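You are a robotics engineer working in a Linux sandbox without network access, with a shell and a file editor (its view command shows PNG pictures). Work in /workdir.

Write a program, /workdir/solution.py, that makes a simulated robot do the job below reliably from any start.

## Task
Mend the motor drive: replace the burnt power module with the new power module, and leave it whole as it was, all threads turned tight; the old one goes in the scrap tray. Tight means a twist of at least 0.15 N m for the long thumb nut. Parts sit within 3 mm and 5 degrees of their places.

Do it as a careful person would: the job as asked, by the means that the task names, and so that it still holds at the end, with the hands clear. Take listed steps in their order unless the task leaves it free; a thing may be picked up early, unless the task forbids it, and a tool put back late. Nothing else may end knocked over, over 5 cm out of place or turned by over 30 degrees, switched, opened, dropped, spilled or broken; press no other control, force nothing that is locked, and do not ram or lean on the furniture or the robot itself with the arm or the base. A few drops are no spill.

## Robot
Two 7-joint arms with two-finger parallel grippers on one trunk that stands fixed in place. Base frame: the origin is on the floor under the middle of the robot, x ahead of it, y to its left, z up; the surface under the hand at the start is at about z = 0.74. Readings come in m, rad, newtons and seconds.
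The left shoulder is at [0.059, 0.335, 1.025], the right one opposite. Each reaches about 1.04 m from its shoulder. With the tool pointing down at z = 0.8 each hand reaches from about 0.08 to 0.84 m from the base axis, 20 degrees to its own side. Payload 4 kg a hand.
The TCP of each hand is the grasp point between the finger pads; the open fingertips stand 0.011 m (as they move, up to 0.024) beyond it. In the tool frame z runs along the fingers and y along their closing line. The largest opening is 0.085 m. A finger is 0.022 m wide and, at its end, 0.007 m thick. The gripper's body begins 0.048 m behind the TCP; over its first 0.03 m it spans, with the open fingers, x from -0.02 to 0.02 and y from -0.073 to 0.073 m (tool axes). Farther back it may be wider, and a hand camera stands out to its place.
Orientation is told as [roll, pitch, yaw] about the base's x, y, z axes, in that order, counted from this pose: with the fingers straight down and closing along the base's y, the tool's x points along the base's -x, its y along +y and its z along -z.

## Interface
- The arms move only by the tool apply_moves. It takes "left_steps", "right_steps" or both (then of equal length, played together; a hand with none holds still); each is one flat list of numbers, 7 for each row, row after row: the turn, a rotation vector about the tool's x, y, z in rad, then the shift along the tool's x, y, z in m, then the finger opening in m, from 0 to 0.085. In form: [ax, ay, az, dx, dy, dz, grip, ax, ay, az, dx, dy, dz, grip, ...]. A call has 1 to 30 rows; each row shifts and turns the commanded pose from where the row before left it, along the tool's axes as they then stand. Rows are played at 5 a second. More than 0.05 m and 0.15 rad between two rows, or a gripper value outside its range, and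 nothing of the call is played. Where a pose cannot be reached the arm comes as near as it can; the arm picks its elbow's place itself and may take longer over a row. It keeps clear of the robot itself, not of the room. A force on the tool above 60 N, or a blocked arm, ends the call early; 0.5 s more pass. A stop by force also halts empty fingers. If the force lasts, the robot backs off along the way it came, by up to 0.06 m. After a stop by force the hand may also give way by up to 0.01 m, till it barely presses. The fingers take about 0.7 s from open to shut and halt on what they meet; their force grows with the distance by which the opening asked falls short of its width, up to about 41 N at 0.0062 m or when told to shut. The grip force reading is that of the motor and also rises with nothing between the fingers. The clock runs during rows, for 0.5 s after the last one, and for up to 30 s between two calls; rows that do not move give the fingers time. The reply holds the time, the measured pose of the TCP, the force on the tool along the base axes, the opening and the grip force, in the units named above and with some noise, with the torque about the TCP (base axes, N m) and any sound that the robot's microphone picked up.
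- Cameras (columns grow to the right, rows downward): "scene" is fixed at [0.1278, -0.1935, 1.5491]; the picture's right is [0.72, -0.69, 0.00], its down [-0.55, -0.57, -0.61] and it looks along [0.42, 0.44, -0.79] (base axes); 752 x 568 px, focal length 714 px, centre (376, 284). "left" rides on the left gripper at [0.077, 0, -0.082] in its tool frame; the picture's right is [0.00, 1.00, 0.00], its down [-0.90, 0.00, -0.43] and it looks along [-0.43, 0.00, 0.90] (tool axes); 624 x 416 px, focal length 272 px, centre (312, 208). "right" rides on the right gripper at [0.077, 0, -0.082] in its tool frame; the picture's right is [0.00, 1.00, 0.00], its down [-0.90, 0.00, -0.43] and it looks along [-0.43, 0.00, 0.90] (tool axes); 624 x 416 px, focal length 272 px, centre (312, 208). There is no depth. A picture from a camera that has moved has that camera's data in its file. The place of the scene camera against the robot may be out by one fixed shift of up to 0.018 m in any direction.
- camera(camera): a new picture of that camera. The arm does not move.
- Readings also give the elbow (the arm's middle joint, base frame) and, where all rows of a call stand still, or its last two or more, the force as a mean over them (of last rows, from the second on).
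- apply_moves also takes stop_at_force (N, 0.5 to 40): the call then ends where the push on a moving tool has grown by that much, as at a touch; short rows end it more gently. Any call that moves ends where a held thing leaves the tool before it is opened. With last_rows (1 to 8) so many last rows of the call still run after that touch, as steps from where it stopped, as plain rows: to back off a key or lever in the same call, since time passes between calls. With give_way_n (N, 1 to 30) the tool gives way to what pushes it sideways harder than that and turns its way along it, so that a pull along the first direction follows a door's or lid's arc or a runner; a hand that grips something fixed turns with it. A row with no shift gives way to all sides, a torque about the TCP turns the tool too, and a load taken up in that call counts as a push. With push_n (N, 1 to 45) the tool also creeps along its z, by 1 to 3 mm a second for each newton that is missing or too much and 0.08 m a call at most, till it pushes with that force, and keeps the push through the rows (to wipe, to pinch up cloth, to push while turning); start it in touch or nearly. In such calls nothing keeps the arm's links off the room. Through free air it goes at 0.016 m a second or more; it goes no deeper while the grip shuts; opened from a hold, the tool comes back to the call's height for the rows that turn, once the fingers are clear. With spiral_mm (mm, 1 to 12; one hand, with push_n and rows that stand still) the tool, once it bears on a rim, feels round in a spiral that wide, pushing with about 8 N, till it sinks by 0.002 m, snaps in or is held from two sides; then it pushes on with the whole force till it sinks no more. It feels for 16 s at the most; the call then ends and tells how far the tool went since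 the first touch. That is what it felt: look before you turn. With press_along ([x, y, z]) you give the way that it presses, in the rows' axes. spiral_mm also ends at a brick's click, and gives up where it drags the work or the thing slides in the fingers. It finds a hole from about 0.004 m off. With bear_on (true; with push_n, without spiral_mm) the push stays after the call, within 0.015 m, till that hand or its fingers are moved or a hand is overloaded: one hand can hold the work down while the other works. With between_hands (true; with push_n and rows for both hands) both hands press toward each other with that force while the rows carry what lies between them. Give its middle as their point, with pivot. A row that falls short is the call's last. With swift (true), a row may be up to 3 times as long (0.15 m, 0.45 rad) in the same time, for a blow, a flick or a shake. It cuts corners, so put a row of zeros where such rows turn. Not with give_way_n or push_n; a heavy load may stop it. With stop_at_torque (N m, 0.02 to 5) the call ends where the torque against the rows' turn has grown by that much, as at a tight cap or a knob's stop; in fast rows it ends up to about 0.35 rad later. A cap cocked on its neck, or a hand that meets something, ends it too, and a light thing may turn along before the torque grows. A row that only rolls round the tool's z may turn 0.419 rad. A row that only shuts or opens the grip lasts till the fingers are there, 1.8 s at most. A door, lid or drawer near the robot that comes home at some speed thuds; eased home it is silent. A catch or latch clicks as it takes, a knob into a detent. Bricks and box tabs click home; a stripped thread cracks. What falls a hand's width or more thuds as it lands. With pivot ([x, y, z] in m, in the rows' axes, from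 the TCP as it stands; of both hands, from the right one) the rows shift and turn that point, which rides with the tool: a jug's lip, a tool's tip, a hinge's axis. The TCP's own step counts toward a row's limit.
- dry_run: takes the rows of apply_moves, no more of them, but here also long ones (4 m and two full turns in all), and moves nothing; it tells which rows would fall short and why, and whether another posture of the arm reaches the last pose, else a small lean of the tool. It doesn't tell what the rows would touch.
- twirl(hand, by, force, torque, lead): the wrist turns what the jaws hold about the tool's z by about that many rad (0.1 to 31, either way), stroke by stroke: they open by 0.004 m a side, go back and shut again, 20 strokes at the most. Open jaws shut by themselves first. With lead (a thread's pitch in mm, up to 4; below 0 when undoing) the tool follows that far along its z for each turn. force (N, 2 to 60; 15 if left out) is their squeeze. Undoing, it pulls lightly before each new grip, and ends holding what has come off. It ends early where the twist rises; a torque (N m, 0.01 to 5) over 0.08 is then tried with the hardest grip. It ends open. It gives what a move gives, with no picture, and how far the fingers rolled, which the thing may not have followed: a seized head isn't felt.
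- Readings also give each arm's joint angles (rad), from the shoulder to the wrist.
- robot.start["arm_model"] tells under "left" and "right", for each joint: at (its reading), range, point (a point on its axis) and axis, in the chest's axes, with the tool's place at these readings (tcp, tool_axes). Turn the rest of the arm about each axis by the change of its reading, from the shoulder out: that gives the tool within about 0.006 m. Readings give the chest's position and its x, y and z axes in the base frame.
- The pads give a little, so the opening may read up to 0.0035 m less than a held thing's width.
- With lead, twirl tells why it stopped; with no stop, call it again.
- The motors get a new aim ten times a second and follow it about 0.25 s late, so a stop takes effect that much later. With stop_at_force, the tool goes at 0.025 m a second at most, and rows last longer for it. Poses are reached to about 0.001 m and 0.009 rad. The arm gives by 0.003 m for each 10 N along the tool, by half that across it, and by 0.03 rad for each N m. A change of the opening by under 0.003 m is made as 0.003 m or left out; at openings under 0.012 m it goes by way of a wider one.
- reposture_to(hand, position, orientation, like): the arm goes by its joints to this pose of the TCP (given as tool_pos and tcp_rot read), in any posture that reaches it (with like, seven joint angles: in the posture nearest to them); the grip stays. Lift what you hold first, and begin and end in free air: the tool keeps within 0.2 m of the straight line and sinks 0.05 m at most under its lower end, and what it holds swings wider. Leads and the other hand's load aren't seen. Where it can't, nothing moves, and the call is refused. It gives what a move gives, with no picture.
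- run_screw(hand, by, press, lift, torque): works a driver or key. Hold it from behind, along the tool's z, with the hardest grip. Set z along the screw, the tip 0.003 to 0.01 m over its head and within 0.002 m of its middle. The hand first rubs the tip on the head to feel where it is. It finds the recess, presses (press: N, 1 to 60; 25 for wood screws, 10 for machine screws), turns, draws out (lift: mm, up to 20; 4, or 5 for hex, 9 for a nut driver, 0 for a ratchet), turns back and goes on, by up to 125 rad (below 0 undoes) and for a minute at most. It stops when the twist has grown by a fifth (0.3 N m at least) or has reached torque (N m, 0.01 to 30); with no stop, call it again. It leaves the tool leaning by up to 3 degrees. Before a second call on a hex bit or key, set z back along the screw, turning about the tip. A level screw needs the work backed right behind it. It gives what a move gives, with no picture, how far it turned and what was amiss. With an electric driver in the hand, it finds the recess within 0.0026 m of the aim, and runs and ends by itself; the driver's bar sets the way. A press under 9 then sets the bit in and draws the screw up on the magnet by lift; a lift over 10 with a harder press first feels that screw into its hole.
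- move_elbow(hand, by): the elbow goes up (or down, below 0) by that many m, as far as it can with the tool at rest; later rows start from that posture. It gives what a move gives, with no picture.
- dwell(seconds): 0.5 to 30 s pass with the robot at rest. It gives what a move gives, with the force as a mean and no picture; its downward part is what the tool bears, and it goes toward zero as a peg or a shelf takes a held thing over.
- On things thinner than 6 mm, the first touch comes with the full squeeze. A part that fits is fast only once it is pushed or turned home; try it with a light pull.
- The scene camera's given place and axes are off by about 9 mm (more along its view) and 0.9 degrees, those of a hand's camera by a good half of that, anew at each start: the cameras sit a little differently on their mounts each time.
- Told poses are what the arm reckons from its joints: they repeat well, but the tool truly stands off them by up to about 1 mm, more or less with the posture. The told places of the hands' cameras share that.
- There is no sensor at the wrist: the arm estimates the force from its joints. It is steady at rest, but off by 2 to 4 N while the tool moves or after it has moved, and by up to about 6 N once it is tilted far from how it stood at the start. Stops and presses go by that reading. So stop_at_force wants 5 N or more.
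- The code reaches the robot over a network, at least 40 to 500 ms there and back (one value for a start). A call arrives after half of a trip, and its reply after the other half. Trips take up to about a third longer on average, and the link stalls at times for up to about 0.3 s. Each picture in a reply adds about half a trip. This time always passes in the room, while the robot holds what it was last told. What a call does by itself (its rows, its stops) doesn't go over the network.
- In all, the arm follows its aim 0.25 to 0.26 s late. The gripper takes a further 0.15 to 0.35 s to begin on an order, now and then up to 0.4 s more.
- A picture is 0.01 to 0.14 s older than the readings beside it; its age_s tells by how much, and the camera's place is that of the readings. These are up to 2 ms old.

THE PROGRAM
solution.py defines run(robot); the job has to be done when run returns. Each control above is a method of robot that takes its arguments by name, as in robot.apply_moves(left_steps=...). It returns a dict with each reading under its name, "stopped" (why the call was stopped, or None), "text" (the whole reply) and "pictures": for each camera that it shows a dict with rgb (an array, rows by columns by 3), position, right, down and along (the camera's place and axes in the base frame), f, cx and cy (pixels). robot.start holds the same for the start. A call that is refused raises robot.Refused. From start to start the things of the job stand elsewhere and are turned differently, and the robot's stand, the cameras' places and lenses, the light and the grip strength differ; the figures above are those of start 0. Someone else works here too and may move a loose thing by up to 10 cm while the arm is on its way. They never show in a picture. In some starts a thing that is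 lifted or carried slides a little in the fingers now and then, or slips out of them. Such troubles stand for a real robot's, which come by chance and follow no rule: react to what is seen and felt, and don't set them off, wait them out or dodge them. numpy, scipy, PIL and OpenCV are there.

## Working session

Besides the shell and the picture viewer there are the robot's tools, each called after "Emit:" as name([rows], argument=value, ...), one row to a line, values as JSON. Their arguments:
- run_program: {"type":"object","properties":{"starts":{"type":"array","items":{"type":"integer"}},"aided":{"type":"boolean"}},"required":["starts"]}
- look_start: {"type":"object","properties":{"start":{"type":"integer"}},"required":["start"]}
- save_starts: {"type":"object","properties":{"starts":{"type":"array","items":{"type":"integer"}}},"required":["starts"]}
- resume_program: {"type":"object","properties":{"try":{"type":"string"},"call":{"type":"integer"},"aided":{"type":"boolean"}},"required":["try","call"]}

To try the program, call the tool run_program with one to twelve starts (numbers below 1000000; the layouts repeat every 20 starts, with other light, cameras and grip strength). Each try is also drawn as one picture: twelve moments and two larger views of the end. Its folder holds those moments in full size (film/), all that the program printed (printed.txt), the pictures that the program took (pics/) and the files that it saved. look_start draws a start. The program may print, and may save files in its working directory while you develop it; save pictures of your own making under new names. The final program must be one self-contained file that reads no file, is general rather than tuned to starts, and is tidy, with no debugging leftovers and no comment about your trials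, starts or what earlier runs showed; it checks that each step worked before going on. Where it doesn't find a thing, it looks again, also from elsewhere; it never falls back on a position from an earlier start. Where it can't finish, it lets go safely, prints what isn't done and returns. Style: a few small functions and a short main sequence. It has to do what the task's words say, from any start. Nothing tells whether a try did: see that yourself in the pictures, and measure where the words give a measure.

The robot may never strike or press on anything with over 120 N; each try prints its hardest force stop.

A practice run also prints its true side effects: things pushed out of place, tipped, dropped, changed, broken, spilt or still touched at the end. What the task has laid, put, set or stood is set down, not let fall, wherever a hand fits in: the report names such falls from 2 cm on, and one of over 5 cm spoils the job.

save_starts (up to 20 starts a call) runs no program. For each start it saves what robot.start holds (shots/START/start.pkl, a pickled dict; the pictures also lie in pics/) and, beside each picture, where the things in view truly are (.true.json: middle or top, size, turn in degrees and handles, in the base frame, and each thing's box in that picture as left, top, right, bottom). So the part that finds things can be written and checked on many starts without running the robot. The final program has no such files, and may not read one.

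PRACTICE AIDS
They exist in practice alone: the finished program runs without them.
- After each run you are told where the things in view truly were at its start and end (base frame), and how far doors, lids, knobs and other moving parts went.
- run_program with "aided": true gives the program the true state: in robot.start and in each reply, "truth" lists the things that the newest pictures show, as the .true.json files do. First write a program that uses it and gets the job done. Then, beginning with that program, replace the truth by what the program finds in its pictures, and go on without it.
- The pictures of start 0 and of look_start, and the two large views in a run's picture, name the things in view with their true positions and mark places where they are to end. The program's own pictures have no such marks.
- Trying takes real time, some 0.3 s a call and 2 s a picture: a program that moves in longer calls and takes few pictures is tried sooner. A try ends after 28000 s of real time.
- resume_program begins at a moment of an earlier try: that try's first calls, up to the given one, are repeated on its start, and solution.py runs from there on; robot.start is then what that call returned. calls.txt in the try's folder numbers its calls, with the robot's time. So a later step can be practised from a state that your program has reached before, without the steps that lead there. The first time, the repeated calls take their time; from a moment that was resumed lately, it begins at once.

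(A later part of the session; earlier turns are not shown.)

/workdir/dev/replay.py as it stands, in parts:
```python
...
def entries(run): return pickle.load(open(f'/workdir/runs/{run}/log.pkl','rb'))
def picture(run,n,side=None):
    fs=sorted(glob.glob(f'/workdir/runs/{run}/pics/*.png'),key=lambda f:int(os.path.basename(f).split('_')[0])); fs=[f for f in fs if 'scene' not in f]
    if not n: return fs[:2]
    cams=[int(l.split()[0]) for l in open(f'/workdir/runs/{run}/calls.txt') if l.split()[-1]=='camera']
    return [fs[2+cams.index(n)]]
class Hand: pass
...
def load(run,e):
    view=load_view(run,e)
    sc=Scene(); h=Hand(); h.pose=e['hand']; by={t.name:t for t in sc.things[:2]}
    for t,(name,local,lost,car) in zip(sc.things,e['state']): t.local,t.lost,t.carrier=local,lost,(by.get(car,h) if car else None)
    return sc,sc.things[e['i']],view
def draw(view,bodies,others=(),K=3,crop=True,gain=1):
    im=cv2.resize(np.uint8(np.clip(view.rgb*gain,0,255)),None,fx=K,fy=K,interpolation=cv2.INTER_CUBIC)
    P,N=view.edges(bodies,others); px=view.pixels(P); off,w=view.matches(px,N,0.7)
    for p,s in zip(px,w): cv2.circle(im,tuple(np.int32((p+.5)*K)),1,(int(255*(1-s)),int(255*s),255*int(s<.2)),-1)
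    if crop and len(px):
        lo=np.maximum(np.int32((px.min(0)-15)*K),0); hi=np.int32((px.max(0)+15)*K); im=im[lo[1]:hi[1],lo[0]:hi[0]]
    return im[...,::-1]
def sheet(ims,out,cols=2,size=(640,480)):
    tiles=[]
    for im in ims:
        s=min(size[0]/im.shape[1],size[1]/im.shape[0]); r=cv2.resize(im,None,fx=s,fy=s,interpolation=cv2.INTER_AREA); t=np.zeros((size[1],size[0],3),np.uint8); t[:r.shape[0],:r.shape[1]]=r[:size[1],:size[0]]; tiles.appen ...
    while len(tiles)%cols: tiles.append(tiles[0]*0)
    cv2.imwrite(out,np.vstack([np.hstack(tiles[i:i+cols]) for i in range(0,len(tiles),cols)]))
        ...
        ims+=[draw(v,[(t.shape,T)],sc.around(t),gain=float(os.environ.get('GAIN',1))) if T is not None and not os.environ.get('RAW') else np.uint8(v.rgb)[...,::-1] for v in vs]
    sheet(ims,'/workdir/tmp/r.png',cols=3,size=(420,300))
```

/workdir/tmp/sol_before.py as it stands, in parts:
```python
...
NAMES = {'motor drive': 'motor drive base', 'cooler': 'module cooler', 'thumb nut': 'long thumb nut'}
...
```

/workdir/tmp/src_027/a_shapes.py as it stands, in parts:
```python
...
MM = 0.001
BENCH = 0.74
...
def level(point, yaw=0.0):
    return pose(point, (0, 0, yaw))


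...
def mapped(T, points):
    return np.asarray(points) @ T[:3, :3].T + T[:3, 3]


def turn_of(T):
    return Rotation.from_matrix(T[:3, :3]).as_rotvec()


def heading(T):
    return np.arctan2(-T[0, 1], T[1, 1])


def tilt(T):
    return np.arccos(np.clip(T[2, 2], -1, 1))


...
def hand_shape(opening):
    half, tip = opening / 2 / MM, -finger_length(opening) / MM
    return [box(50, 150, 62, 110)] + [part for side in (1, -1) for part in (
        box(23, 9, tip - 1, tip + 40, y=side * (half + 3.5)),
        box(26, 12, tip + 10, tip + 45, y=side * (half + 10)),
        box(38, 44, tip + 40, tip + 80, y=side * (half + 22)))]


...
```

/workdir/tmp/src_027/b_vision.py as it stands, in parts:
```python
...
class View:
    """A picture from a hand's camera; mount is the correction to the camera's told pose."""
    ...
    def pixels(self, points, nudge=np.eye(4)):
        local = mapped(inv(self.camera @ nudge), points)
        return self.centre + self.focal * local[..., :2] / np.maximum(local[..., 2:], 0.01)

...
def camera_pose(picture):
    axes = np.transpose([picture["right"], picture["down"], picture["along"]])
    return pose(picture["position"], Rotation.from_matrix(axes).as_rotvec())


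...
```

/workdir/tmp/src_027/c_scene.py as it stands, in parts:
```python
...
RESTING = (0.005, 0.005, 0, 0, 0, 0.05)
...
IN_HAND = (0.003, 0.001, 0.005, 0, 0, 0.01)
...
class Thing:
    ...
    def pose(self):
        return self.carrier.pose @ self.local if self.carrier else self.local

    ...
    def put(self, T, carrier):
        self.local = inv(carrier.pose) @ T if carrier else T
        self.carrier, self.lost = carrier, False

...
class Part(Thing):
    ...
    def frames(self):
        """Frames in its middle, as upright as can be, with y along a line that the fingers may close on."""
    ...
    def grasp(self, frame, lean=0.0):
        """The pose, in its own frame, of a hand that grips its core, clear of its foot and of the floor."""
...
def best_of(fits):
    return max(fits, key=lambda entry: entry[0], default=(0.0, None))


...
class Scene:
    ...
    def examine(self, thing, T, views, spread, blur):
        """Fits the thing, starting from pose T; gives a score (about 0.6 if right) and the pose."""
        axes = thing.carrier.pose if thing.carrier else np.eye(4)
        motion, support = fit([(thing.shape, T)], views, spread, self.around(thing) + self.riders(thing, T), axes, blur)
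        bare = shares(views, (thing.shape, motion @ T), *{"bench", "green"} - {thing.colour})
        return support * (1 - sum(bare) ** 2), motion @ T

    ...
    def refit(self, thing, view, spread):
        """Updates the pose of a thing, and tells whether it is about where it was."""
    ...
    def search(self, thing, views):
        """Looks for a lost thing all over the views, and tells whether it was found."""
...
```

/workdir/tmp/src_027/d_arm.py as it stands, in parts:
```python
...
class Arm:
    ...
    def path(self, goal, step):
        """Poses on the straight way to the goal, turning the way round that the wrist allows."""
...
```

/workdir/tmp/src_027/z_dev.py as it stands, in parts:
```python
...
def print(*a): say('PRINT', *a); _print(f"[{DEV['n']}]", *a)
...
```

```bash
cd /workdir && export OMP_NUM_THREADS=1 && cat > dev/touches.py <<'E'
"""Counts the lowerings at the drive in unaided runs from the camera heights: prints runs of pictures near the drive."""
import sys, glob, os, json, numpy as np
for run in sys.argv[1:]:
    fs=sorted(glob.glob(f'{run}/pics/*.json'),key=lambda f:int(os.path.basename(f).split('_')[0])); fs=[f for f in fs if 'scene' not in f and 'true' not in f]
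    calls=[l.split() for l in open(f'{run}/calls.txt')]
    cams=[int(c[0]) for c in calls if c[-1]=='camera']
    P=np.array([json.load(open(f))['position'] for f in fs[2:]]); t=np.array([float(calls[n-1][1]) for n in cams])
    out=[]
    for i in range(1,len(P)-1):
        d0,d1=P[i]-P[i-1],P[i+1]-P[i]
        if -0.03<d0[2]<-0.005 and np.linalg.norm(d0[:2])<0.004 and np.linalg.norm(d1[:2])<0.005 and 0.005<d1[2]<0.0245:
            out.append(f'{cams[i]}:z{P[i,2]:.4f}({d0[2]*1e3:.1f})')
    print(os.path.basename(run),' '.join(out))
E
python dev/touches.py runs/024_* runs/028_*
```

```text
024_start100 
024_start101 
024_start102 
024_start103 
024_start104 
024_start105 
024_start106 
024_start107 
024_start108 
024_start109 
024_start110 
024_start111 
028_start160 
028_start161 
028_start162 
028_start163 
028_start164 182:z0.8690(-8.4) 194:z0.8689(-9.0) 206:z0.8689(-7.7) 246:z0.8659(-8.4) 257:z0.8662(-9.0) 269:z0.8661(-9.5) 355:z0.9141(-9.5) 362:z0.9140(-8.9) 369:z0.9141(-8.8) 411:z0.9129(-9.1)
028_start165 277:z0.9149(-7.0)
028_start166 
028_start167 
028_start168 
028_start169 
028_start170 
028_start171 
```

```bash
cd /workdir && ./build.sh src/z_dev.py
```

```text
1269 solution.py
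```

Emit:
run_program(starts=[163,164,165], aided=true)

```text
start 163: the program ran to its end; ended at 1506 s after 570 calls; force stops 0; side effects: none; picture: runs/029_start163/film.png
truly, at the start (base frame, m): motor drive base middle [0.478, 0.075, 0.764], turned -62.0 degrees; new power module middle [0.449, -0.055, 0.749], turned -78.0 degrees; module cooler middle [0.478, 0.075, 0.788], turned -62.0 degrees; long thumb nut middle [0.457, 0.113, 0.796], turned -62.0 degrees; long thumb nut middle [0.499, 0.036, 0.796], turned -62.0 degrees; burnt power module middle [0.478, 0.075, 0.764], turned -62.0 degrees; scrap top [0.602, 0.302, 0.744], turned -112.0 degrees; yellow patch lead middle [0.513, -0.262, 0.743]; yellow patch plug middle [0.622, -0.238, 0.746], turned -90.0 degrees; yellow patch plug middle [0.622, -0.286, 0.746], turned -90.0 degrees; scrap tray middle [0.602, 0.302, 0.754], turned -112.0 degrees; red patch plug middle [0.622, -0.342, 0.746], turned -90.0 degrees; red patch lead middle [0.513, -0.366, 0.743]; red patch plug middle [0.622, -0.39, 0.746], turned -90.0 degrees; radio module middle [0.581, 0.525, 0.749], turned -90.0 degrees; green patch plug middle [0.623, -0.444, 0.746], turned -90.0 degrees
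truly, at the end (base frame, m): motor drive base middle [0.478, 0.074, 0.764], turned -62.0 degrees; new power module middle [0.478, 0.075, 0.764], turned -62.0 degrees; module cooler middle [0.478, 0.074, 0.787], turned -62.0 degrees; long thumb nut middle [0.457, 0.113, 0.796], turned -74.0 degrees; long thumb nut middle [0.499, 0.036, 0.796], turned -134.0 degrees; burnt power module middle [0.6, 0.303, 0.753], turned -22.0 degrees; scrap top [0.602, 0.302, 0.744], turned -112.0 degrees; red patch lead middle [0.513, -0.366, 0.743]; radio module middle [0.581, 0.525, 0.749], turned -90.0 degrees; four-pole plug middle [0.576, 0.585, 0.751], turned -90.0 degrees; red patch plug middle [0.622, -0.39, 0.746], turned -90.0 degrees; clip-in fan middle [0.651, 0.515, 0.749], turned -90.0 degrees; three-pole plug middle [0.641, 0.585, 0.751], turned -90.0 degrees; red patch plug middle [0.622, -0.342, 0.746], turned -90.0 degrees; yellow patch lead middle [0.513, -0.262, 0.743]; scrap tray middle [0.602, 0.302, 0.754], turned -112.0 degrees
[130] Trying again: the cooler slipped out of the fingers.
[204] Trying again: the new power module does not sit in its place.

start 164: the program ran to its end; ended at 1358 s after 417 calls; force stops 0; side effects: none; picture: runs/029_start164/film.png
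truly, at the start (base frame, m): motor drive base middle [0.444, -0.043, 0.764], turned -132.0 degrees; new power module middle [0.438, -0.188, 0.749], turned -99.0 degrees; module cooler middle [0.444, -0.043, 0.788], turned -132.0 degrees; long thumb nut middle [0.473, -0.01, 0.796], turned -132.0 degrees; long thumb nut middle [0.414, -0.075, 0.796], turned -132.0 degrees; burnt power module middle [0.444, -0.043, 0.764], turned -132.0 degrees; scrap top [0.442, 0.196, 0.744], turned -82.0 degrees; yellow patch plug middle [0.573, -0.338, 0.746], turned -90.0 degrees; yellow patch lead middle [0.464, -0.362, 0.743]; yellow patch plug middle [0.573, -0.386, 0.746], turned -90.0 degrees; scrap tray middle [0.442, 0.196, 0.754], turned -82.0 degrees; red patch plug middle [0.573, -0.442, 0.746], turned -90.0 degrees; red patch lead middle [0.464, -0.466, 0.743]; red patch plug middle [0.573, -0.49, 0.746], turned -90.0 degrees; green patch plug middle [0.573, -0.544, 0.746], turned -90.0 degrees; motor drive leaflet middle [0.797, 0.053, 0.873], turned -85.0 degrees
truly, at the end (base frame, m): motor drive base middle [0.443, -0.041, 0.764], turned -133.0 degrees; new power module middle [0.443, -0.041, 0.764], turned -133.0 degrees; module cooler middle [0.443, -0.04, 0.787], turned -133.0 degrees; long thumb nut middle [0.473, -0.008, 0.796], turned -23.0 degrees; long thumb nut middle [0.413, -0.073, 0.796], turned -9.0 degrees; burnt power module middle [0.441, 0.196, 0.753], turned 8.0 degrees; scrap top [0.442, 0.196, 0.744], turned -82.0 degrees; red patch lead middle [0.464, -0.466, 0.743]; four-pole plug middle [0.525, 0.485, 0.751], turned -90.0 degrees; radio module middle [0.53, 0.425, 0.749], turned -90.0 degrees; yellow patch lead middle [0.464, -0.362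, 0.743]; red patch plug middle [0.573, -0.49, 0.746], turned -90.0 degrees; red patch plug middle [0.573, -0.442, 0.746], turned -90.0 degrees; three-pole plug middle [0.59, 0.485, 0.751], turned -90.0 degrees; green patch plug middle [0.573, -0.544, 0.746], turned -90.0 degrees; yellow patch plug middle [0.573, -0.386, 0.746], turned -90.0 degrees

start 165: the program ran to its end; ended at 1472 s after 483 calls; force stops 0; side effects: none; picture: runs/029_start165/film.png
truly, at the start (base frame, m): motor drive base middle [0.61, -0.017, 0.764], turned -113.0 degrees; new power module middle [0.481, -0.153, 0.749], turned -103.0 degrees; module cooler middle [0.61, -0.017, 0.788], turned -113.0 degrees; long thumb nut middle [0.627, 0.023, 0.796], turned -113.0 degrees; long thumb nut middle [0.593, -0.058, 0.796], turned -113.0 degrees; burnt power module middle [0.61, -0.017, 0.764], turned -113.0 degrees; scrap top [0.557, 0.231, 0.744], turned -88.0 degrees; yellow patch lead middle [0.464, -0.362, 0.743]; yellow patch plug middle [0.573, -0.338, 0.746], turned -90.0 degrees; yellow patch plug middle [0.573, -0.386, 0.746], turned -90.0 degrees; red patch plug middle [0.573, -0.442, 0.746], turned -90.0 degrees; red patch lead middle [0.464, -0.466, 0.743]; scrap tray middle [0.557, 0.231, 0.754], turned -88.0 degrees; red patch plug middle [0.573, -0.49, 0.746], turned -90.0 degrees; green patch plug middle [0.573, -0.544, 0.746], turned -90.0 degrees; radio module middle [0.53, 0.425, 0.749], turned -90.0 degrees
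truly, at the end (base frame, m): motor drive base middle [0.61, -0.017, 0.764], turned -113.0 degrees; new power module middle [0.61, -0.017, 0.764], turned -113.0 degrees; module cooler middle [0.611, -0.017, 0.787], turned -113.0 degrees; long thumb nut middle [0.627, 0.023, 0.796], turned -106.0 degrees; long thumb nut middle [0.593, -0.058, 0.796], turned -95.0 degrees; burnt power module middle [0.558, 0.232, 0.753], turned -179.0 degrees; scrap top [0.557, 0.231, 0.744], turned -88.0 degrees; red patch lead middle [0.464, -0.466, 0.743]; four-pole plug middle [0.525, 0.485, 0.751], turned -90.0 degrees; radio module middle [0.53, 0.425, 0.749], turned -90.0 degrees; yellow patch lead middle [0.464, -0.362, 0.743]; red patch plug middle [0.573, -0.49, 0.746], turned -90.0 degrees; red patch plug middle [0.573, -0.442, 0.746], turned -90.0 degrees; green patch plug middle [0.573, -0.544, 0.746], turned -90.0 degrees; three-pole plug middle [0.59, 0.485, 0.751], turned -90.0 degrees; yellow patch plug middle [0.573, -0.386, 0.746], turned -90.0 degrees
```

```bash
cd /workdir && cp tmp/solution_028.py tmp/keep_clean.py; for s in 163 164; do echo "== $s"; grep mount runs/029_start$s/dev.txt | cut -c1-120; n=$(grep -n "STEP install \['new" runs/029_start$s/dev.txt | head -1 | cut -d: -f1); sed -n "$n,+27p" runs/029_start$s/dev.txt | sed -e 's/  */ /g' -e 's/power module/pm/' | grep -v "\] done" | cut -c1-170; done
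```

```text
== 163
[ 20   57.9]      mount [ 1.1 -1.1  3.7] [ 0.5 -0.  -0.9]
[ 33   89.5]      mount [-2.8 -1.6  2.5] [-0.3  0.  -0.3]
[179 763.9] STEP install ['new pm', 'motor drive']
[183 769.3] follow new pm 0.53 err [-0.2 -1. 0.5] yaw 0.6(-78) tilt 0.0/0
[185 770.9] follow new pm 0.48 err [-0. -0.8 0.5] yaw 0.5(-78) tilt 0.0/0
[187 773.5] follow new pm 0.55 err [-0.4 -0.6 0.5] yaw 0.6(-78) tilt 0.0/0
[191 778.2] follow new pm 0.57 err [ 0.6 -0.9 0.6] yaw -0.0(-77) tilt 0.3/0 held [ -0.6 0.5 -26.8] lean 0.2
[193 780.8] follow new pm 0.47 err [ 0.1 -0.9 0.2] yaw 0.6(-62) tilt 0.2/0 held [ -0.8 0.5 -26.6] lean 0.2
[193 780.8] follow motor drive 0.63 err [ 0.2 -0.6 -0. ] yaw 0.7(-62) tilt 0.0/0
[195 782.5] follow new pm 0.47 err [ 0.7 -1. 1.7] yaw 0.6(-62) tilt 0.4/0 held [ -1. 0.5 -26.2] lean 0.2
[195 782.5] follow motor drive 0.60 err [ 0.2 -0.5 -0. ] yaw 0.7(-62) tilt 0.0/0
[197 784.0] follow new pm 0.47 err [ 0.6 -1.4 1.2] yaw 0.6(-62) tilt 0.2/0 held [ -1. 0.5 -26.2] lean 0.2
[197 784.0] follow motor drive 0.60 err [ 0.3 -0.6 -0. ] yaw 0.7(-62) tilt 0.0/0
[199 785.6] follow new pm 0.47 err [ 0.7 -0.8 1.3] yaw 0.7(-62) tilt 0.2/0 held [ -1. 0.5 -26.2] lean 0.2
[199 785.6] follow motor drive 0.61 err [ 0.1 -0.7 -0. ] yaw 0.7(-62) tilt 0.0/0
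[200 788.3] apply_moves left [0.4778, 0.0745, 0.7819] [-0.004, -0.005, 2.064] F [0.1, 0.7, 2.1] w 0.0372 q [ 0.4 0.8 -0.2 1.7 0.2 0.7 0.4] stopped in row 8 (left hand): f
[201 788.3] follow new pm 0.47 err [ 0.3 -0.8 1.2] yaw 0.6(-62) tilt 0.1/0 held [ -0.9 0.5 -26.3] lean 0.2
[204 790.9] follow motor drive 0.59 err [ 0.4 -0.3 -0. ] yaw 0.7(-62) tilt 0.0/0
[204 790.9] seat new pm 0.30 (0.30) err [ 0.4 -0.3 0.2] yaw 0.7(-62) tilt 0.0/0
[204 790.9] PRINT Trying again: the new pm does not sit in its place.
[204 790.9] STEP recover []
[211 802.8] seat new pm 0.55 (0.55) err [ 0.4 -0.3 0.2] yaw 0.7(-62) tilt 0.0/0
[211 802.8] search new pm True 0.57 9.6s err [ 0.4 -0.3 0.2] yaw 0.7(-62) tilt 0.0/0
[211 802.8] STEP install ['cooler', 'motor drive']
[214 819.4] follow cooler 0.65 err [ 0.5 -0. 0. ] yaw 0.9(-112) tilt 0.0/0
[216 821.1] follow cooler 0.65 err [ 0.5 -0. 0. ] yaw 0.9(-112) tilt 0.0/0
[218 823.5] follow cooler 0.58 err [0.6 0.2 0. ] yaw 0.9(-112) tilt 0.0/0
[222 828.6] follow cooler 0.57 err [ 0. -0.3 0.5] yaw 0.4(-111) tilt 0.1/0 held [ -0.5 0.6 -26. ] lean 0.2
[224 831.6] follow cooler 0.57 err [-0. 0.1 0.1] yaw 0.2(-62) tilt 0.3/0 held [ -0.3 0.5 -26.3] lean 0.2
== 164
[ 20   57.8]      mount [ -1.5   1.  -13.8] [0.8 0.  0.7]
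[ 33   89.1]      mount [ 0.  -0.3 -2.8] [ 0.3  0.2 -0.8]
[164 729.1] STEP install ['new pm', 'motor drive']
[167 735.7] reposture_to left [0.4194, 0.4801, 0.9996] [-0.002, 0.0, -2.763] F [-0.7, -0.4, -0.3] w 0.0528 q [-0.5 0.2 -0.1 1.7 0. 1.2 -0. ] 
[170 740.6] follow new pm 0.60 err [-0.8 -0.1 0.5] yaw -0.4(-99) tilt 0.0/0
[172 742.2] follow new pm 0.57 err [-1.3 -1.5 0.5] yaw -0.5(-99) tilt 0.0/0
[174 744.7] follow new pm 0.50 err [-1.4 -2.2 0.5] yaw -0.4(-99) tilt 0.0/0
[178 749.1] follow new pm 0.55 err [-1.6 -1.8 -0.2] yaw -1.1(-99) tilt 0.2/0 held [ -0.1 0.6 -26.3] lean -0.3
[180 751.9] follow new pm 0.47 err [-0.7 -1.2 0.7] yaw -0.7(-131) tilt 0.3/1 held [ -0.3 0.7 -26. ] lean -0.3
[180 751.9] follow motor drive 0.62 err [-0.5 -1.6 0. ] yaw -0.4(-133) tilt 0.0/0
[182 754.1] follow new pm 0.49 err [-1.2 -1.9 0.8] yaw -0.5(-133) tilt 0.2/1 held [ -0.7 0.7 -25.4] lean -0.3
[182 754.1] follow motor drive 0.60 err [-0.4 -2.2 0. ] yaw -0.4(-133) tilt 0.0/0
[183 756.9] apply_moves right [0.4416, -0.0434, 0.7814] [0.01, 0.004, -2.32] F [-0.3, -1.0, 1.1] w 0.0367 q [ 0.5 0.8 -0.3 1.7 0.3 0.7 -0.1] stopped in row 8 (right hand)
[184 756.9] follow new pm 0.49 err [-1.3 -2.3 1.1] yaw -0.4(-133) tilt 0.2/1 held [ -0.3 0.8 -25.7] lean -0.3
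[187 759.5] follow motor drive 0.61 err [-0.4 -1.7 0. ] yaw -0.5(-133) tilt 0.0/0
[187 759.5] seat new pm 0.54 (0.54) err [-1.4 -1.7 0.2] yaw -0.5(-133) tilt 0.0/0
[187 759.5] STEP install ['cooler', 'motor drive']
[191 764.6] follow cooler 0.50 err [ 0.8 -1.1 0. ] yaw -0.5(-132) tilt 0.0/0
[193 766.2] follow cooler 0.60 err [-0.4 -2.1 0. ] yaw -0.4(-132) tilt 0.0/0
[195 768.8] follow cooler 0.54 err [-0.7 -2.7 0. ] yaw -0.5(-132) tilt 0.0/0
[199 773.9] follow cooler 0.55 err [-1. -1.9 0.2] yaw -0.6(-132) tilt 0.3/0 held [ 0.5 0.8 -27.5] lean -0.3
[201 777.0] follow cooler 0.54 err [-0.9 -2. -0.6] yaw -1.2(-132) tilt 0.2/0 held [ 0.5 0.7 -27.6] lean -0.3
[201 777.0] follow motor drive 0.66 err [-0.2 -1.6 0. ] yaw -0.4(-133) tilt 0.0/0
[203 778.7] follow cooler 0.52 err [-1.4 -2.4 -0.2] yaw -0.8(-133) tilt 0.3/1 held [ 0.4 0.7 -27.6] lean -0.3
[203 778.7] follow motor drive 0.66 err [-0.4 -2. 0. ] yaw -0.4(-133) tilt 0.0/0
[205 780.3] follow cooler 0.53 err [-0.9 -1.8 0.1] yaw -1.2(-132) tilt 0.4/1 held [ 0.5 0.7 -27.6] lean -0.3
[205 780.3] follow motor drive 0.66 err [-0.3 -1.8 0. ] yaw -0.5(-133) tilt 0.0/0
[207 782.0] follow cooler 0.53 err [-1.9 -2.6 -0.3] yaw -0.6(-133) tilt 0.2/0 held [ 0.5 0.7 -27.7] lean -0.3
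[207 782.0] follow motor drive 0.66 err [-0.5 -1.7 0. ] yaw -0.4(-133) tilt 0.0/0
```

```bash
cd /workdir && export OMP_NUM_THREADS=1 && cat > dev/zerr.py <<'E'
"""In-hand height errors (estimate - truth, mm) at touches on the drive, and seat scores, from aided logs."""
import re, glob, sys, numpy as np, collections
E=collections.defaultdict(list); S=collections.defaultdict(list)
for f in sorted(sum([glob.glob(f'/workdir/runs/{r}_*/dev.txt') for r in sys.argv[1:]],[])):
    L=open(f).read().split('\n'); step=''
    for i,l in enumerate(L):
        if 'STEP' in l: step=l
        m=re.search(r'follow (.*?) ([\d.]+) err \[(.*?)\].* held \[(.*?)\]',l)
        if m and 'stopped in row' in L[i-1] and 'motor drive' in step:
            E[m[1]].append((float(m[3].split()[2]),f.split('/')[-2],l[:5],float(m[4].split()[2])))
        m=re.search(r'seat (.*?) ([\d.]+) \(([\d.]+)\) err \[(.*?)\]',l)
        if m and np.linalg.norm(np.array(m[4].split(),float))<2.5: S[m[1]].append((float(m[2]),f.split('/')[-2],l[:5]))
for k,v in E.items():
    z=np.array([x[0] for x in v]); print(k,len(z),'mean %.2f sd %.2f'%(z.mean(),z.std()),'worst',sorted(v)[:2],sorted(v)[-4:])
for k,v in S.items():
    z=np.array([x[0] for x in v]); print('seat',k,len(z),'mean %.2f sd %.2f'%(z.mean(),z.std()),sorted(v)[:5])
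E
python dev/zerr.py 018 023 026 027 029
```

```text
new power module 51 mean 1.37 sd 0.32 worst [(0.7, '026_start113', '[218 ', -25.9), (0.8, '027_start153', '[191 ', -25.6)] [(1.9, '018_start73', '[170 ', -28.4), (1.9, '027_start116', '[225 ', -25.4), (2.1, '023_start89', '[174 ', -25.4), (2.4, '027_start158', '[186 ', -28.9)]
cooler 47 mean -0.15 sd 0.26 worst [(-0.6, '018_start77', '[205 ', -26.6), (-0.5, '027_start140', '[403 ', -26.6)] [(0.1, '027_start151', '[255 ', -26.6), (0.1, '029_start163', '[228 ', -26.0), (0.6, '018_start89', '[209 ', -28.0), (0.9, '018_start75', '[274 ', -31.6)]
thumb nut 99 mean 0.08 sd 0.68 worst [(-1.8, '027_start158', '[398 ', -45.7), (-1.0, '018_start74', '[377 ', -46.1)] [(1.4, '018_start74', '[299 ', -42.8), (1.4, '018_start74', '[341 ', -43.3), (1.4, '027_start140', '[467 ', -43.4), (1.9, '023_start74', '[239 ', -42.4)]
seat new power module 51 mean 0.55 sd 0.07 [(0.3, '029_start163', '[204 '), (0.33, '023_start76', '[174 '), (0.34, '018_start76', '[178 '), (0.42, '027_start146', '[364 '), (0.45, '027_start143', '[214 ')]
seat cooler 93 mean 0.55 sd 0.06 [(0.39, '023_start73', '[510 '), (0.39, '023_start74', '[442 '), (0.41, '027_start116', '[538 '), (0.41, '027_start153', '[503 '), (0.42, '029_start165', '[481 ')]
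seat thumb nut 318 mean 0.45 sd 0.18 [(0.0, '018_start81', '[244 '), (0.0, '018_start81', '[244 '), (0.0, '018_start81', '[274 '), (0.0, '018_start81', '[274 '), (0.0, '023_start73', '[ 84 ')]
seat burnt power module 1 mean 0.61 sd 0.00 [(0.61, '027_start142', '[190 ')]
```

```bash
cd /workdir && export OMP_NUM_THREADS=1 && grep -h "mount" runs/0{18,23,26,27,29}_*/dev.txt | sed -e 's/.*mount//' -e 's/[][]/ /g' | python -c "
import sys,numpy as np
a=np.array([l.split() for l in sys.stdin],float); print(len(a),a.mean(0).round(2),a.std(0).round(2)); print(np.sort(a[:,2]))"
cat > dev/slides.py <<'E'
"""True in-hand shifts of held parts against the first estimate, from aided logs."""
import sys,glob; sys.path.insert(0,'/workdir/dev')
from replay import *
import os
for f in sorted(sum([glob.glob(f'/workdir/runs/{r}_*/log.pkl') for r in sys.argv[1:]],[])):
    run=f.split('/')[-2]; es=entries(run); first={}
    chains=[]; prev=None
    for e in es:
        if e['kind']!='follow': continue
        name,local,lost,car=e['state'][e['i']]
        if car not in('left','right'):
            if e['i']>=2: prev=None
            continue
        ts=[t for t in e['truth'] if t['name']==S.NAMES.get(name,name)]
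        if not ts: continue
        mid=mapped(e['hand']@local,[0,0,{'cooler':.014,'thumb nut':.017}.get(name,.009)])
        t=min(ts,key=lambda t:norm(mid-t['centre'])); true=mapped(inv(e['hand']),t['centre'])*1e3; est=mapped(inv(e['hand']),mid)*1e3
        if prev is None or prev[0]!=e['i']: prev=(e['i'],name,e['n'],est,[],t['tilt'],tilt(local)); chains.append(prev)
        prev[4].append(true)
    for i,name,n,est,tr,tl,tl0 in chains:
        d=np.mean(tr[-3:],0)-est
        if abs(d[2])>1.8 and tl0<0.1 or abs(d[0])>2.2 and tl0<0.1: print(run,n,name,d.round(1),'tilt',tl)
E
python dev/slides.py 018 023 029 016 015 2>&1 | head -70
```

```text
98 [ 0.39 -0.   -1.48  0.06 -0.01  0.05] [2.89 3.62 5.96 0.3  0.34 0.47]
[-20.1 -20.  -13.8 -11.1 -10.5  -9.9  -9.5  -9.5  -9.4  -9.1  -9.1  -8.7
  -8.7  -8.1  -7.4  -6.9  -6.9  -6.7  -6.7  -5.7  -5.5  -5.1  -5.1  -4.9
  -4.9  -4.9  -4.8  -4.7  -4.5  -4.4  -4.2  -4.2  -4.1  -4.1  -4.1  -3.9
  -3.4  -3.2  -3.2  -3.2  -3.2  -3.1  -3.1  -2.8  -2.6  -2.6  -1.6  -1.3
  -1.3  -1.1  -1.1  -0.9  -0.7  -0.4  -0.4   0.2   0.2   0.2   0.3   0.3
   0.6   0.7   1.1   1.2   1.3   1.3   1.5   2.3   2.5   2.5   2.6   2.6
   2.7   2.7   2.7   2.9   3.    3.4   3.5   3.5   3.7   4.    4.8   4.9
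   4.9   4.9   5.4   5.4   5.7   5.8   7.2   7.3   7.4   7.7   9.3   9.3
  10.6  11.4]
015_start32 75 thumb nut [ 0.4 -0.9 -1.8] tilt 0
016_start50 270 thumb nut [  0.6   1.7 -11.1] tilt 1
016_start51 247 cooler [-0.2 -0.1 -4.1] tilt 1
016_start51 299 cooler [  6.9  -0.8 -15.8] tilt 0
016_start54 169 cooler [-0.5  0.2 -6.5] tilt 0
016_start54 215 new power module [-0.9  0.4 -2. ] tilt 0
016_start56 179 new power module [-1.   0.6 -2.7] tilt 0
016_start56 210 cooler [  7.2   2.3 -15.2] tilt 0
016_start59 58 thumb nut [ 0.9 -0.2 -4.7] tilt 0
018_start73 164 new power module [ 0.3  1.1 -2.4] tilt 0
018_start74 85 thumb nut [ 0.6 -0.3  2.3] tilt 1
018_start74 222 cooler [ -0.5  -1.7 -60.1] tilt 0
018_start75 268 cooler [-1.1  0.9 -5.4] tilt 0
018_start78 131 cooler [ 0.6  1.2 -3.9] tilt 0
018_start78 152 burnt power module [ 0.1  0.9 -3.2] tilt 0
018_start78 198 cooler [-0.3  0.9 -1.8] tilt 0
018_start89 166 new power module [-0.2  1.  -4.5] tilt 0
018_start89 203 cooler [ 0.3 -0.2 -2.9] tilt 0
023_start79 166 new power module [ 0.4 -0.1 -3.6] tilt 0
023_start89 124 cooler [-0.2  0.8 -6.7] tilt 0
029_start164 178 new power module [-2.7  1.8  0.7] tilt 0
```

```bash
cd /workdir && export OMP_NUM_THREADS=1 && cat > dev/t164.py <<'E'
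import sys,glob; sys.path.insert(0,'/workdir/dev')
from replay import *
es=entries('029_start164'); e=[e for e in es if e['n']==184 and e['i']==2][0]
sc,t,v0=load('029_start164',e); lens=inv(e['hand'])@v0.told; mount=e['mount']
def view(n,width=0.0367):
    f=picture('028_start164',n)[0]; j=json.load(open(f[:-4]+'.json')); j['rgb']=cv2.imread(f)[...,::-1]
    hand=camera_pose(j)@inv(lens); return View(j,(hand_shape(width),hand),mount.copy())
ims=[]
for pre,ns in ((170,(174,178,182)),(234,(238,242,246)),(297,(301,305,311))):
    v=view(pre,0.052); T=level((0.438,-0.188,BENCH),np.radians(-99)) if pre==170 else None
    part=sc.new
    if T is None:
        T=best_of(sc.examine(part,level((*v.hand[1][:2,3],BENCH),heading(v.hand[1])+k*np.pi),[v],RESTING,6) for k in (0,1))[1]
    part.put(T,None); sc.refit(part,v,RESTING); T0=part.pose
    for sx in (0.003,0):
        h=Hand(); g=min((part.grasp(f) for f in part.frames()),key=lambda g:0) 
        part.put(T0,None); hand0=min((T0@part.grasp(f) for f in part.frames()),key=lambda H:norm(turn_of(inv(H)@v.hand[1])))
        h.pose=hand0; part.put(T0,h); out=[]
        for n in ns:
            w=view(n); h.pose=w.hand[1]; ok=sc.refit(part,w,(sx,*IN_HAND[1:])); s=sc.examine(part,part.pose,[w],(0,)*6,1)[0]
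            out.append(f'{n} {ok} {s:.2f} held {part.local[:3,3]*1e3} above {(part.pose[2,3]-BENCH-0.0147)*1e3:.1f}')
        print(sx,' | '.join(out))
        ims.append(draw(w,[(part.shape,part.pose)],K=5,gain=1.5))
sheet(ims[::2]+ims[1::2],'/workdir/tmp/r.png',cols=3,size=(520,640))
E
python dev/t164.py
```

```text
0.003 174 True 0.53 held [ -0.5   0.7 -26.7] above 44.8 | 178 True 0.49 held [ -1.9   0.8 -29.3] above 12.6 | 182 True 0.52 held [ -1.7   0.8 -29.3] above 3.4
0 174 True 0.51 held [ -0.    0.7 -27.4] above 44.1 | 178 False 0.19 held [ -0.    0.7 -27.4] above 14.5 | 182 True 0.38 held [ -0.    0.9 -30.9] above 1.7
0.003 238 True 0.56 held [ -1.    0.6 -26.2] above 45.6 | 242 True 0.50 held [ -2.2   0.8 -27. ] above 12.6 | 246 True 0.51 held [ -2.    0.8 -27.2] above 2.5
0 238 True 0.51 held [ -0.    0.7 -27.4] above 44.3 | 242 True 0.34 held [ -0.    0.8 -29. ] above 10.6 | 246 True 0.36 held [  0.    0.7 -29. ] above 0.7
0.003 301 True 0.56 held [ -0.2   0.6 -26.2] above 45.0 | 305 True 0.48 held [ -0.8   0.7 -25.6] above 12.3 | 311 True 0.47 held [ -0.4   0.9 -26. ] above 1.2
0 301 True 0.56 held [ -0.    0.6 -26.5] above 44.7 | 305 True 0.44 held [ -0.    0.8 -26.5] above 11.4 | 311 True 0.48 held [ -0.    1.1 -26.5] above 0.6
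```

View /workdir/tmp/r.png

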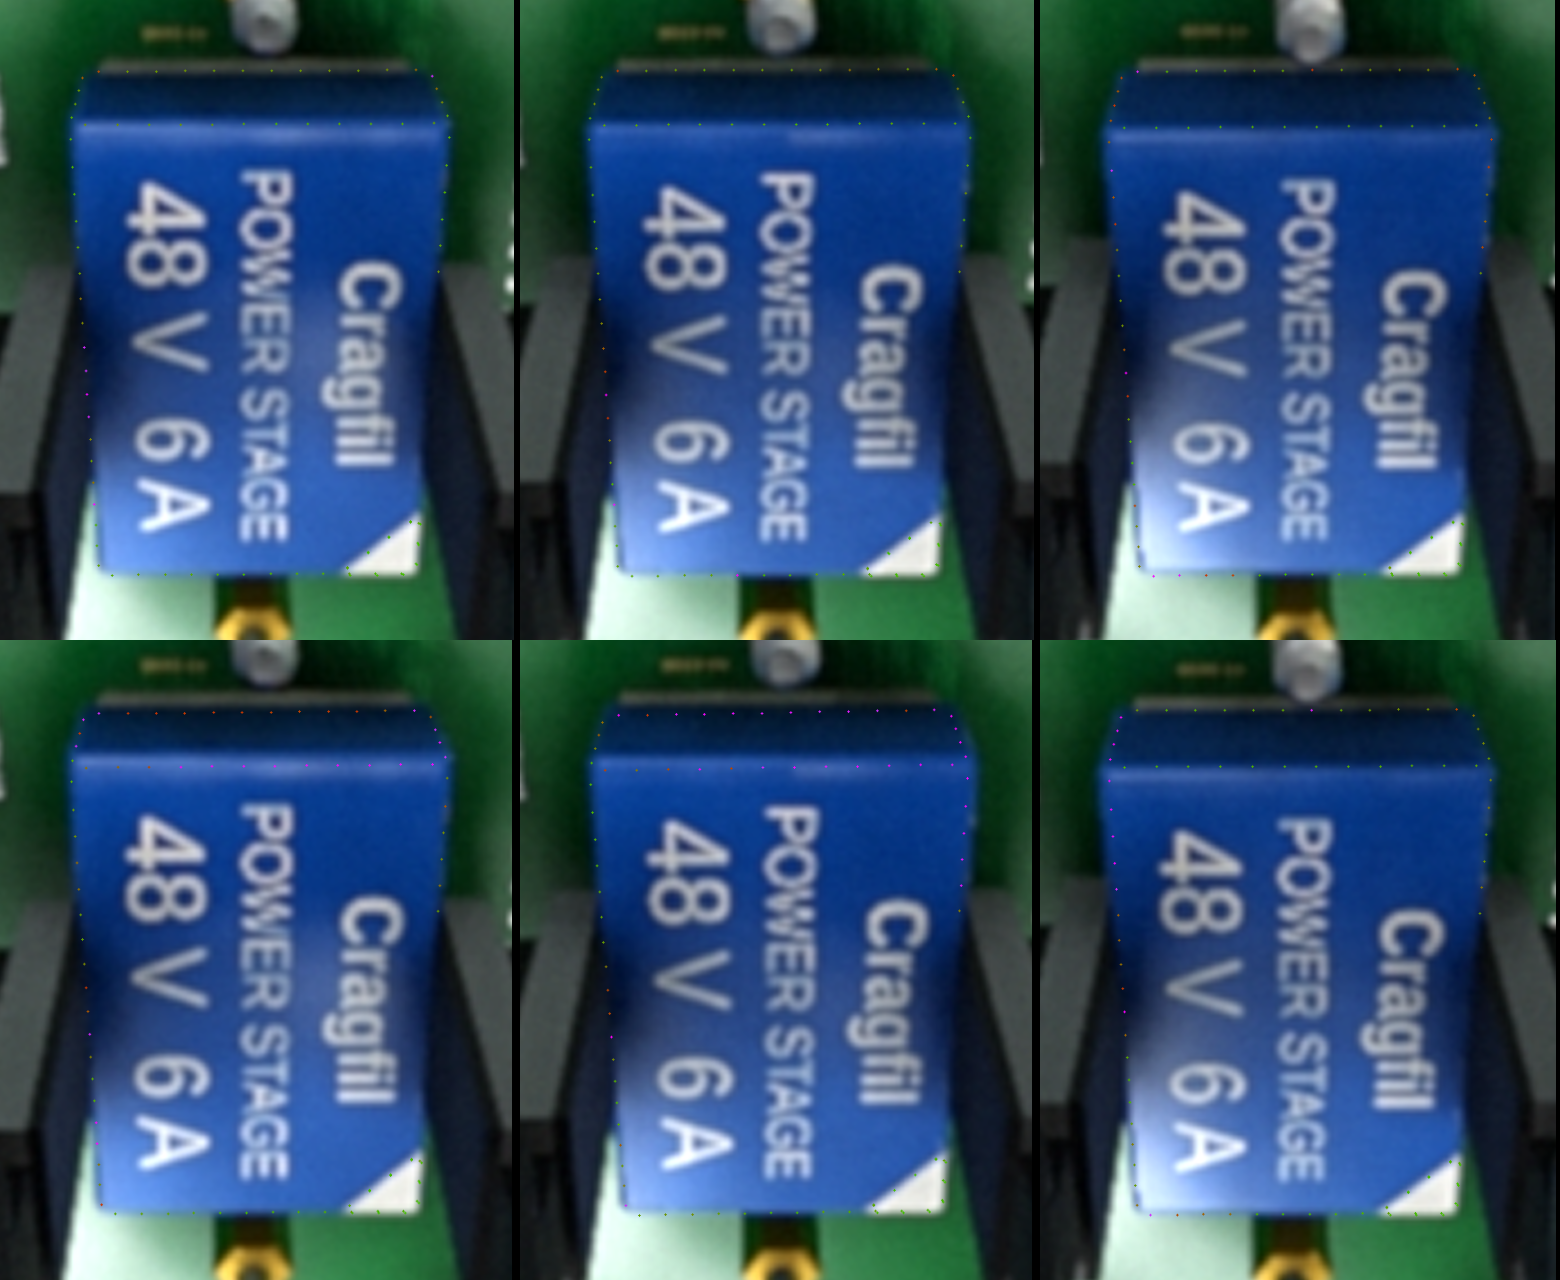

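```bash
cd /workdir && export OMP_NUM_THREADS=1 && sed -e 's/for sx in (0.003,0):/for sx in (0,0.03,0.1):/' -e 's/(sx,\*IN_HAND\[1:\])/(*IN_HAND[:4],sx,IN_HAND[5])/' -e 's/ above {/ pitch {np.degrees(np.arcsin(part.local[0,2])):.1f} above {/' dev/t164.py > dev/t164b.py && python dev/t164b.py; grep -h " held " runs/0{15,16,18,23,29}_*/dev.txt | grep -v "lean -\?[1-9][0-9]" | sed -e 's/.*follow \([a-z]*\).*tilt \([0-9.]*\)\/\([0-9]*\).*/\1 \3/' | sort | uniq -c | sort -k2,2 -k3,3n | awk '{printf "%s:%s(%s) ",$2,$3,$1}'
```

```text
0 174 True 0.53 held [ -0.5   0.7 -26.7] pitch 0.0 above 44.8 | 178 True 0.49 held [ -1.9   0.8 -29.3] pitch 0.0 above 12.6 | 182 True 0.52 held [ -1.7   0.8 -29.3] pitch -0.0 above 3.4
0.03 174 True 0.54 held [ -0.8   0.7 -26.4] pitch 0.4 above 45.1 | 178 True 0.50 held [ -1.5   0.8 -29.7] pitch -0.6 above 12.2 | 182 True 0.53 held [ -1.2   0.8 -29.8] pitch -0.7 above 2.8
0.1 174 True 0.54 held [ -0.8   0.7 -26.4] pitch 0.4 above 45.1 | 178 True 0.50 held [ -1.4   0.8 -29.7] pitch -0.7 above 12.2 | 182 True 0.53 held [ -1.2   0.8 -29.8] pitch -0.7 above 2.8
0 238 True 0.56 held [ -1.    0.6 -26.2] pitch -0.0 above 45.6 | 242 True 0.50 held [ -2.2   0.8 -27. ] pitch -0.0 above 12.6 | 246 True 0.51 held [ -2.    0.8 -27.2] pitch -0.0 above 2.5
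0.03 238 True 0.57 held [ -1.2   0.6 -26. ] pitch 0.3 above 45.8 | 242 True 0.50 held [ -2.2   0.8 -27. ] pitch -0.0 above 12.6 | 246 True 0.52 held [ -1.9   0.8 -27.3] pitch -0.1 above 2.5
0.1 238 True 0.57 held [ -1.2   0.6 -26. ] pitch 0.3 above 45.8 | 242 True 0.50 held [ -2.2   0.8 -27. ] pitch -0.0 above 12.6 | 246 True 0.52 held [ -1.9   0.8 -27.3] pitch -0.1 above 2.5
0 301 True 0.56 held [ -0.2   0.6 -26.2] pitch -0.0 above 45.0 | 305 True 0.48 held [ -0.8   0.7 -25.6] pitch -0.0 above 12.3 | 311 True 0.47 held [ -0.4   0.9 -26. ] pitch -0.0 above 1.2
0.03 301 True 0.57 held [ -0.8   0.6 -25.7] pitch 0.7 above 45.5 | 305 True 0.51 held [ -1.7   0.7 -24.6] pitch 1.3 above 13.3 | 311 True 0.51 held [ -1.6   0.8 -24.8] pitch 1.4 above 2.4
0.1 301 True 0.57 held [ -0.8   0.6 -25.7] pitch 0.8 above 45.5 | 305 True 0.51 held [ -1.7   0.7 -24.6] pitch 1.3 above 13.3 | 311 True 0.51 held [ -1.6   0.8 -24.7] pitch 1.4 above 2.4
[:46(1) [:46(1) [:46(1) [:46(1) [:46(1) [:48(1) [:48(1) [:49(1) [:49(1) [:55(1) [:55(1) [:55(1) [:55(1) [:55(1) [:56(1) [:56(1) [:56(1) [:56(1) [:56(1) [:56(1) [:57(1) [:60(1) [:63(1) [:72(1) [:72(1) [:72(1) [:72(1) [:73(1) [:73(1) [:73(1) [:73(1) [:73(1) [:73(1) [:73(1) [:73(1) [:74(1) [:75(1) [:75(1) [:76(1) [:76(1) [:78(1) [:78(1) [:79(1) [:79(1) [:79(1) [:79(1) [:79(1) [:79(1) [:79(1) [:79(1) [:79(1) [:79(1) [:80(1) [:80(1) [:80(1) [:82(1) [:83(1) [:83(1) [:83(1) [:83(1) [:83(1) [:83(1) [:84(1) [:84(1) [:85(1) [:86(1) [:89(1) [:99(1) [100:598.4](1) [100:600.8](1) [100:613.4](1) [100:639.1](1) [100:639.1](1) [100:639.9](1) [100:655.9](1) [100:656.3](1) [102:643.3](1) [103:617.3](1) [106:657.6](1) [107:608.2](1) [107:608.7](1) [107:623.9](1) [107:625.8](1) [107:641.1](1) [107:641.4](1) [107:644.2](1) [107:645.9](1) [107:647.8](1) [107:652.5](1)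 [107:653.0](1) [107:660.2](1) [107:660.4](1) [110:672.0](1) [111:619.1](1) [111:673.5](1) [111:684.2](1) [114:633.9](1) [118:604.1](1) [124:648.6](1) [130:673.8](1) [145:702.8](1) [150:709.9](1) [165:735.2](1) [176:782.8](1) [178:777.2](1) [178:800.2](1) [188:777.8](1) [215:765.6](1) [222:906.2](1) [223:847.3](1) [228:826.7](1) [241:893.7](1) burnt:0(171) burnt:1(2) cooler:0(355) cooler:1(10) cooler:3(1) cooler:4(4) cooler:5(1) cooler:6(2) cooler:9(1) cooler:11(4) new:0(193) new:1(27) new:11(4) new:90(21) new:91(3) thumb:0(543) thumb:1(243) thumb:2(1) thumb:5(3) thumb:6(1) thumb:74(1) thumb:75(2) thumb:76(1) thumb:89(12) thumb:90(6) thumb:91(7) thumb:180(8) 
```

```bash
cd /workdir && export OMP_NUM_THREADS=1 && cat > dev/t164c.py <<'E'
exec(open('/workdir/dev/t164.py').read().split("ims=[]")[0])
from scipy.optimize import least_squares
part=sc.new; ref=view(311); h=Hand(); h.pose=ref.hand[1]
part.put(h.pose@t.local,h); sc.refit(part,ref,IN_HAND); L=part.local.copy()
g=np.stack(np.meshgrid(np.arange(-26,27.5,0.25),np.arange(-16,16.1,0.25),[17.8],indexing='ij'),-1)[:,:,0]*MM
def tex(v,L):
    im=v.rgb[...,0]; im=cv2.GaussianBlur(im,(0,0),0.8)-cv2.GaussianBlur(im,(0,0),3)
    px=v.pixels(mapped(v.hand[1]@L,g))
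    from scipy.ndimage import map_coordinates
    a=map_coordinates(im,[px[...,1],px[...,0]],order=3); return (a/a.std()).ravel()
R=tex(ref,L)
for n in (301,305,309,174,176,178,182,194,214,238,240,242,246,257,277):
    v=view(n); P=lambda x: pose(x[:3]*MM)@L@pose((0,0,.0114))@pose(turn=np.radians(x[3:]))@pose((0,0,-.0114))
    r=min((least_squares(lambda x:tex(v,P(x))-R,[x0,0,z0,0,0,0],diff_step=None,x_scale=1,method='lm',max_nfev=200) for x0,z0 in ((0,0),(-1.5,-3.3),(-1.5,-1.2))),key=lambda r:r.cost)
    print(n,np.round(r.x,2).tolist(),'rms %.2f'%np.sqrt(2*r.cost/len(R)),'above 311: %.1f'%((v.hand[1]@P(r.x))[2,3]*1e3-(ref.hand[1]@L)[2,3]*1e3))
E
python dev/t164c.py
```

```text
301 [0.08, -0.13, -0.08, 0.05, -0.08, 0.02] rms 0.42 above 311: 44.0
305 [-0.0, -0.0, 0.01, -0.0, -0.02, 0.0] rms 0.13 above 311: 10.7
309 [0.02, -0.0, -0.02, -0.01, -0.03, 0.0] rms 0.11 above 311: 9.9
174 [-0.1, -0.1, -0.44, -0.57, -0.87, -0.08] rms 0.45 above 311: 43.9
176 [-0.27, -0.01, -5.01, -0.2, -2.95, -0.15] rms 0.29 above 311: 39.9
178 [-0.28, -0.01, -5.0, -0.21, -2.92, -0.14] rms 0.27 above 311: 9.7
182 [-0.26, -0.01, -5.02, -0.21, -2.91, -0.14] rms 0.22 above 311: 0.4
194 [-0.27, -0.01, -5.02, -0.21, -2.91, -0.15] rms 0.23 above 311: 0.5
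214 [-0.27, -0.01, -5.02, -0.2, -2.89, -0.15] rms 0.24 above 311: 0.5
238 [-0.57, -0.1, -0.26, -0.3, -0.58, -0.12] rms 0.42 above 311: 44.3
240 [-0.62, -0.0, -2.52, -0.27, -1.94, -0.15] rms 0.26 above 311: 41.8
242 [-0.64, -0.0, -2.51, -0.29, -1.89, -0.15] rms 0.24 above 311: 9.9
246 [-0.65, -0.0, -2.51, -0.28, -1.88, -0.15] rms 0.20 above 311: 0.1
257 [-0.64, -0.0, -2.52, -0.29, -1.9, -0.16] rms 0.19 above 311: -0.0
277 [-0.66, -0.0, -2.49, -0.3, -1.87, -0.17] rms 0.20 above 311: 0.1
```

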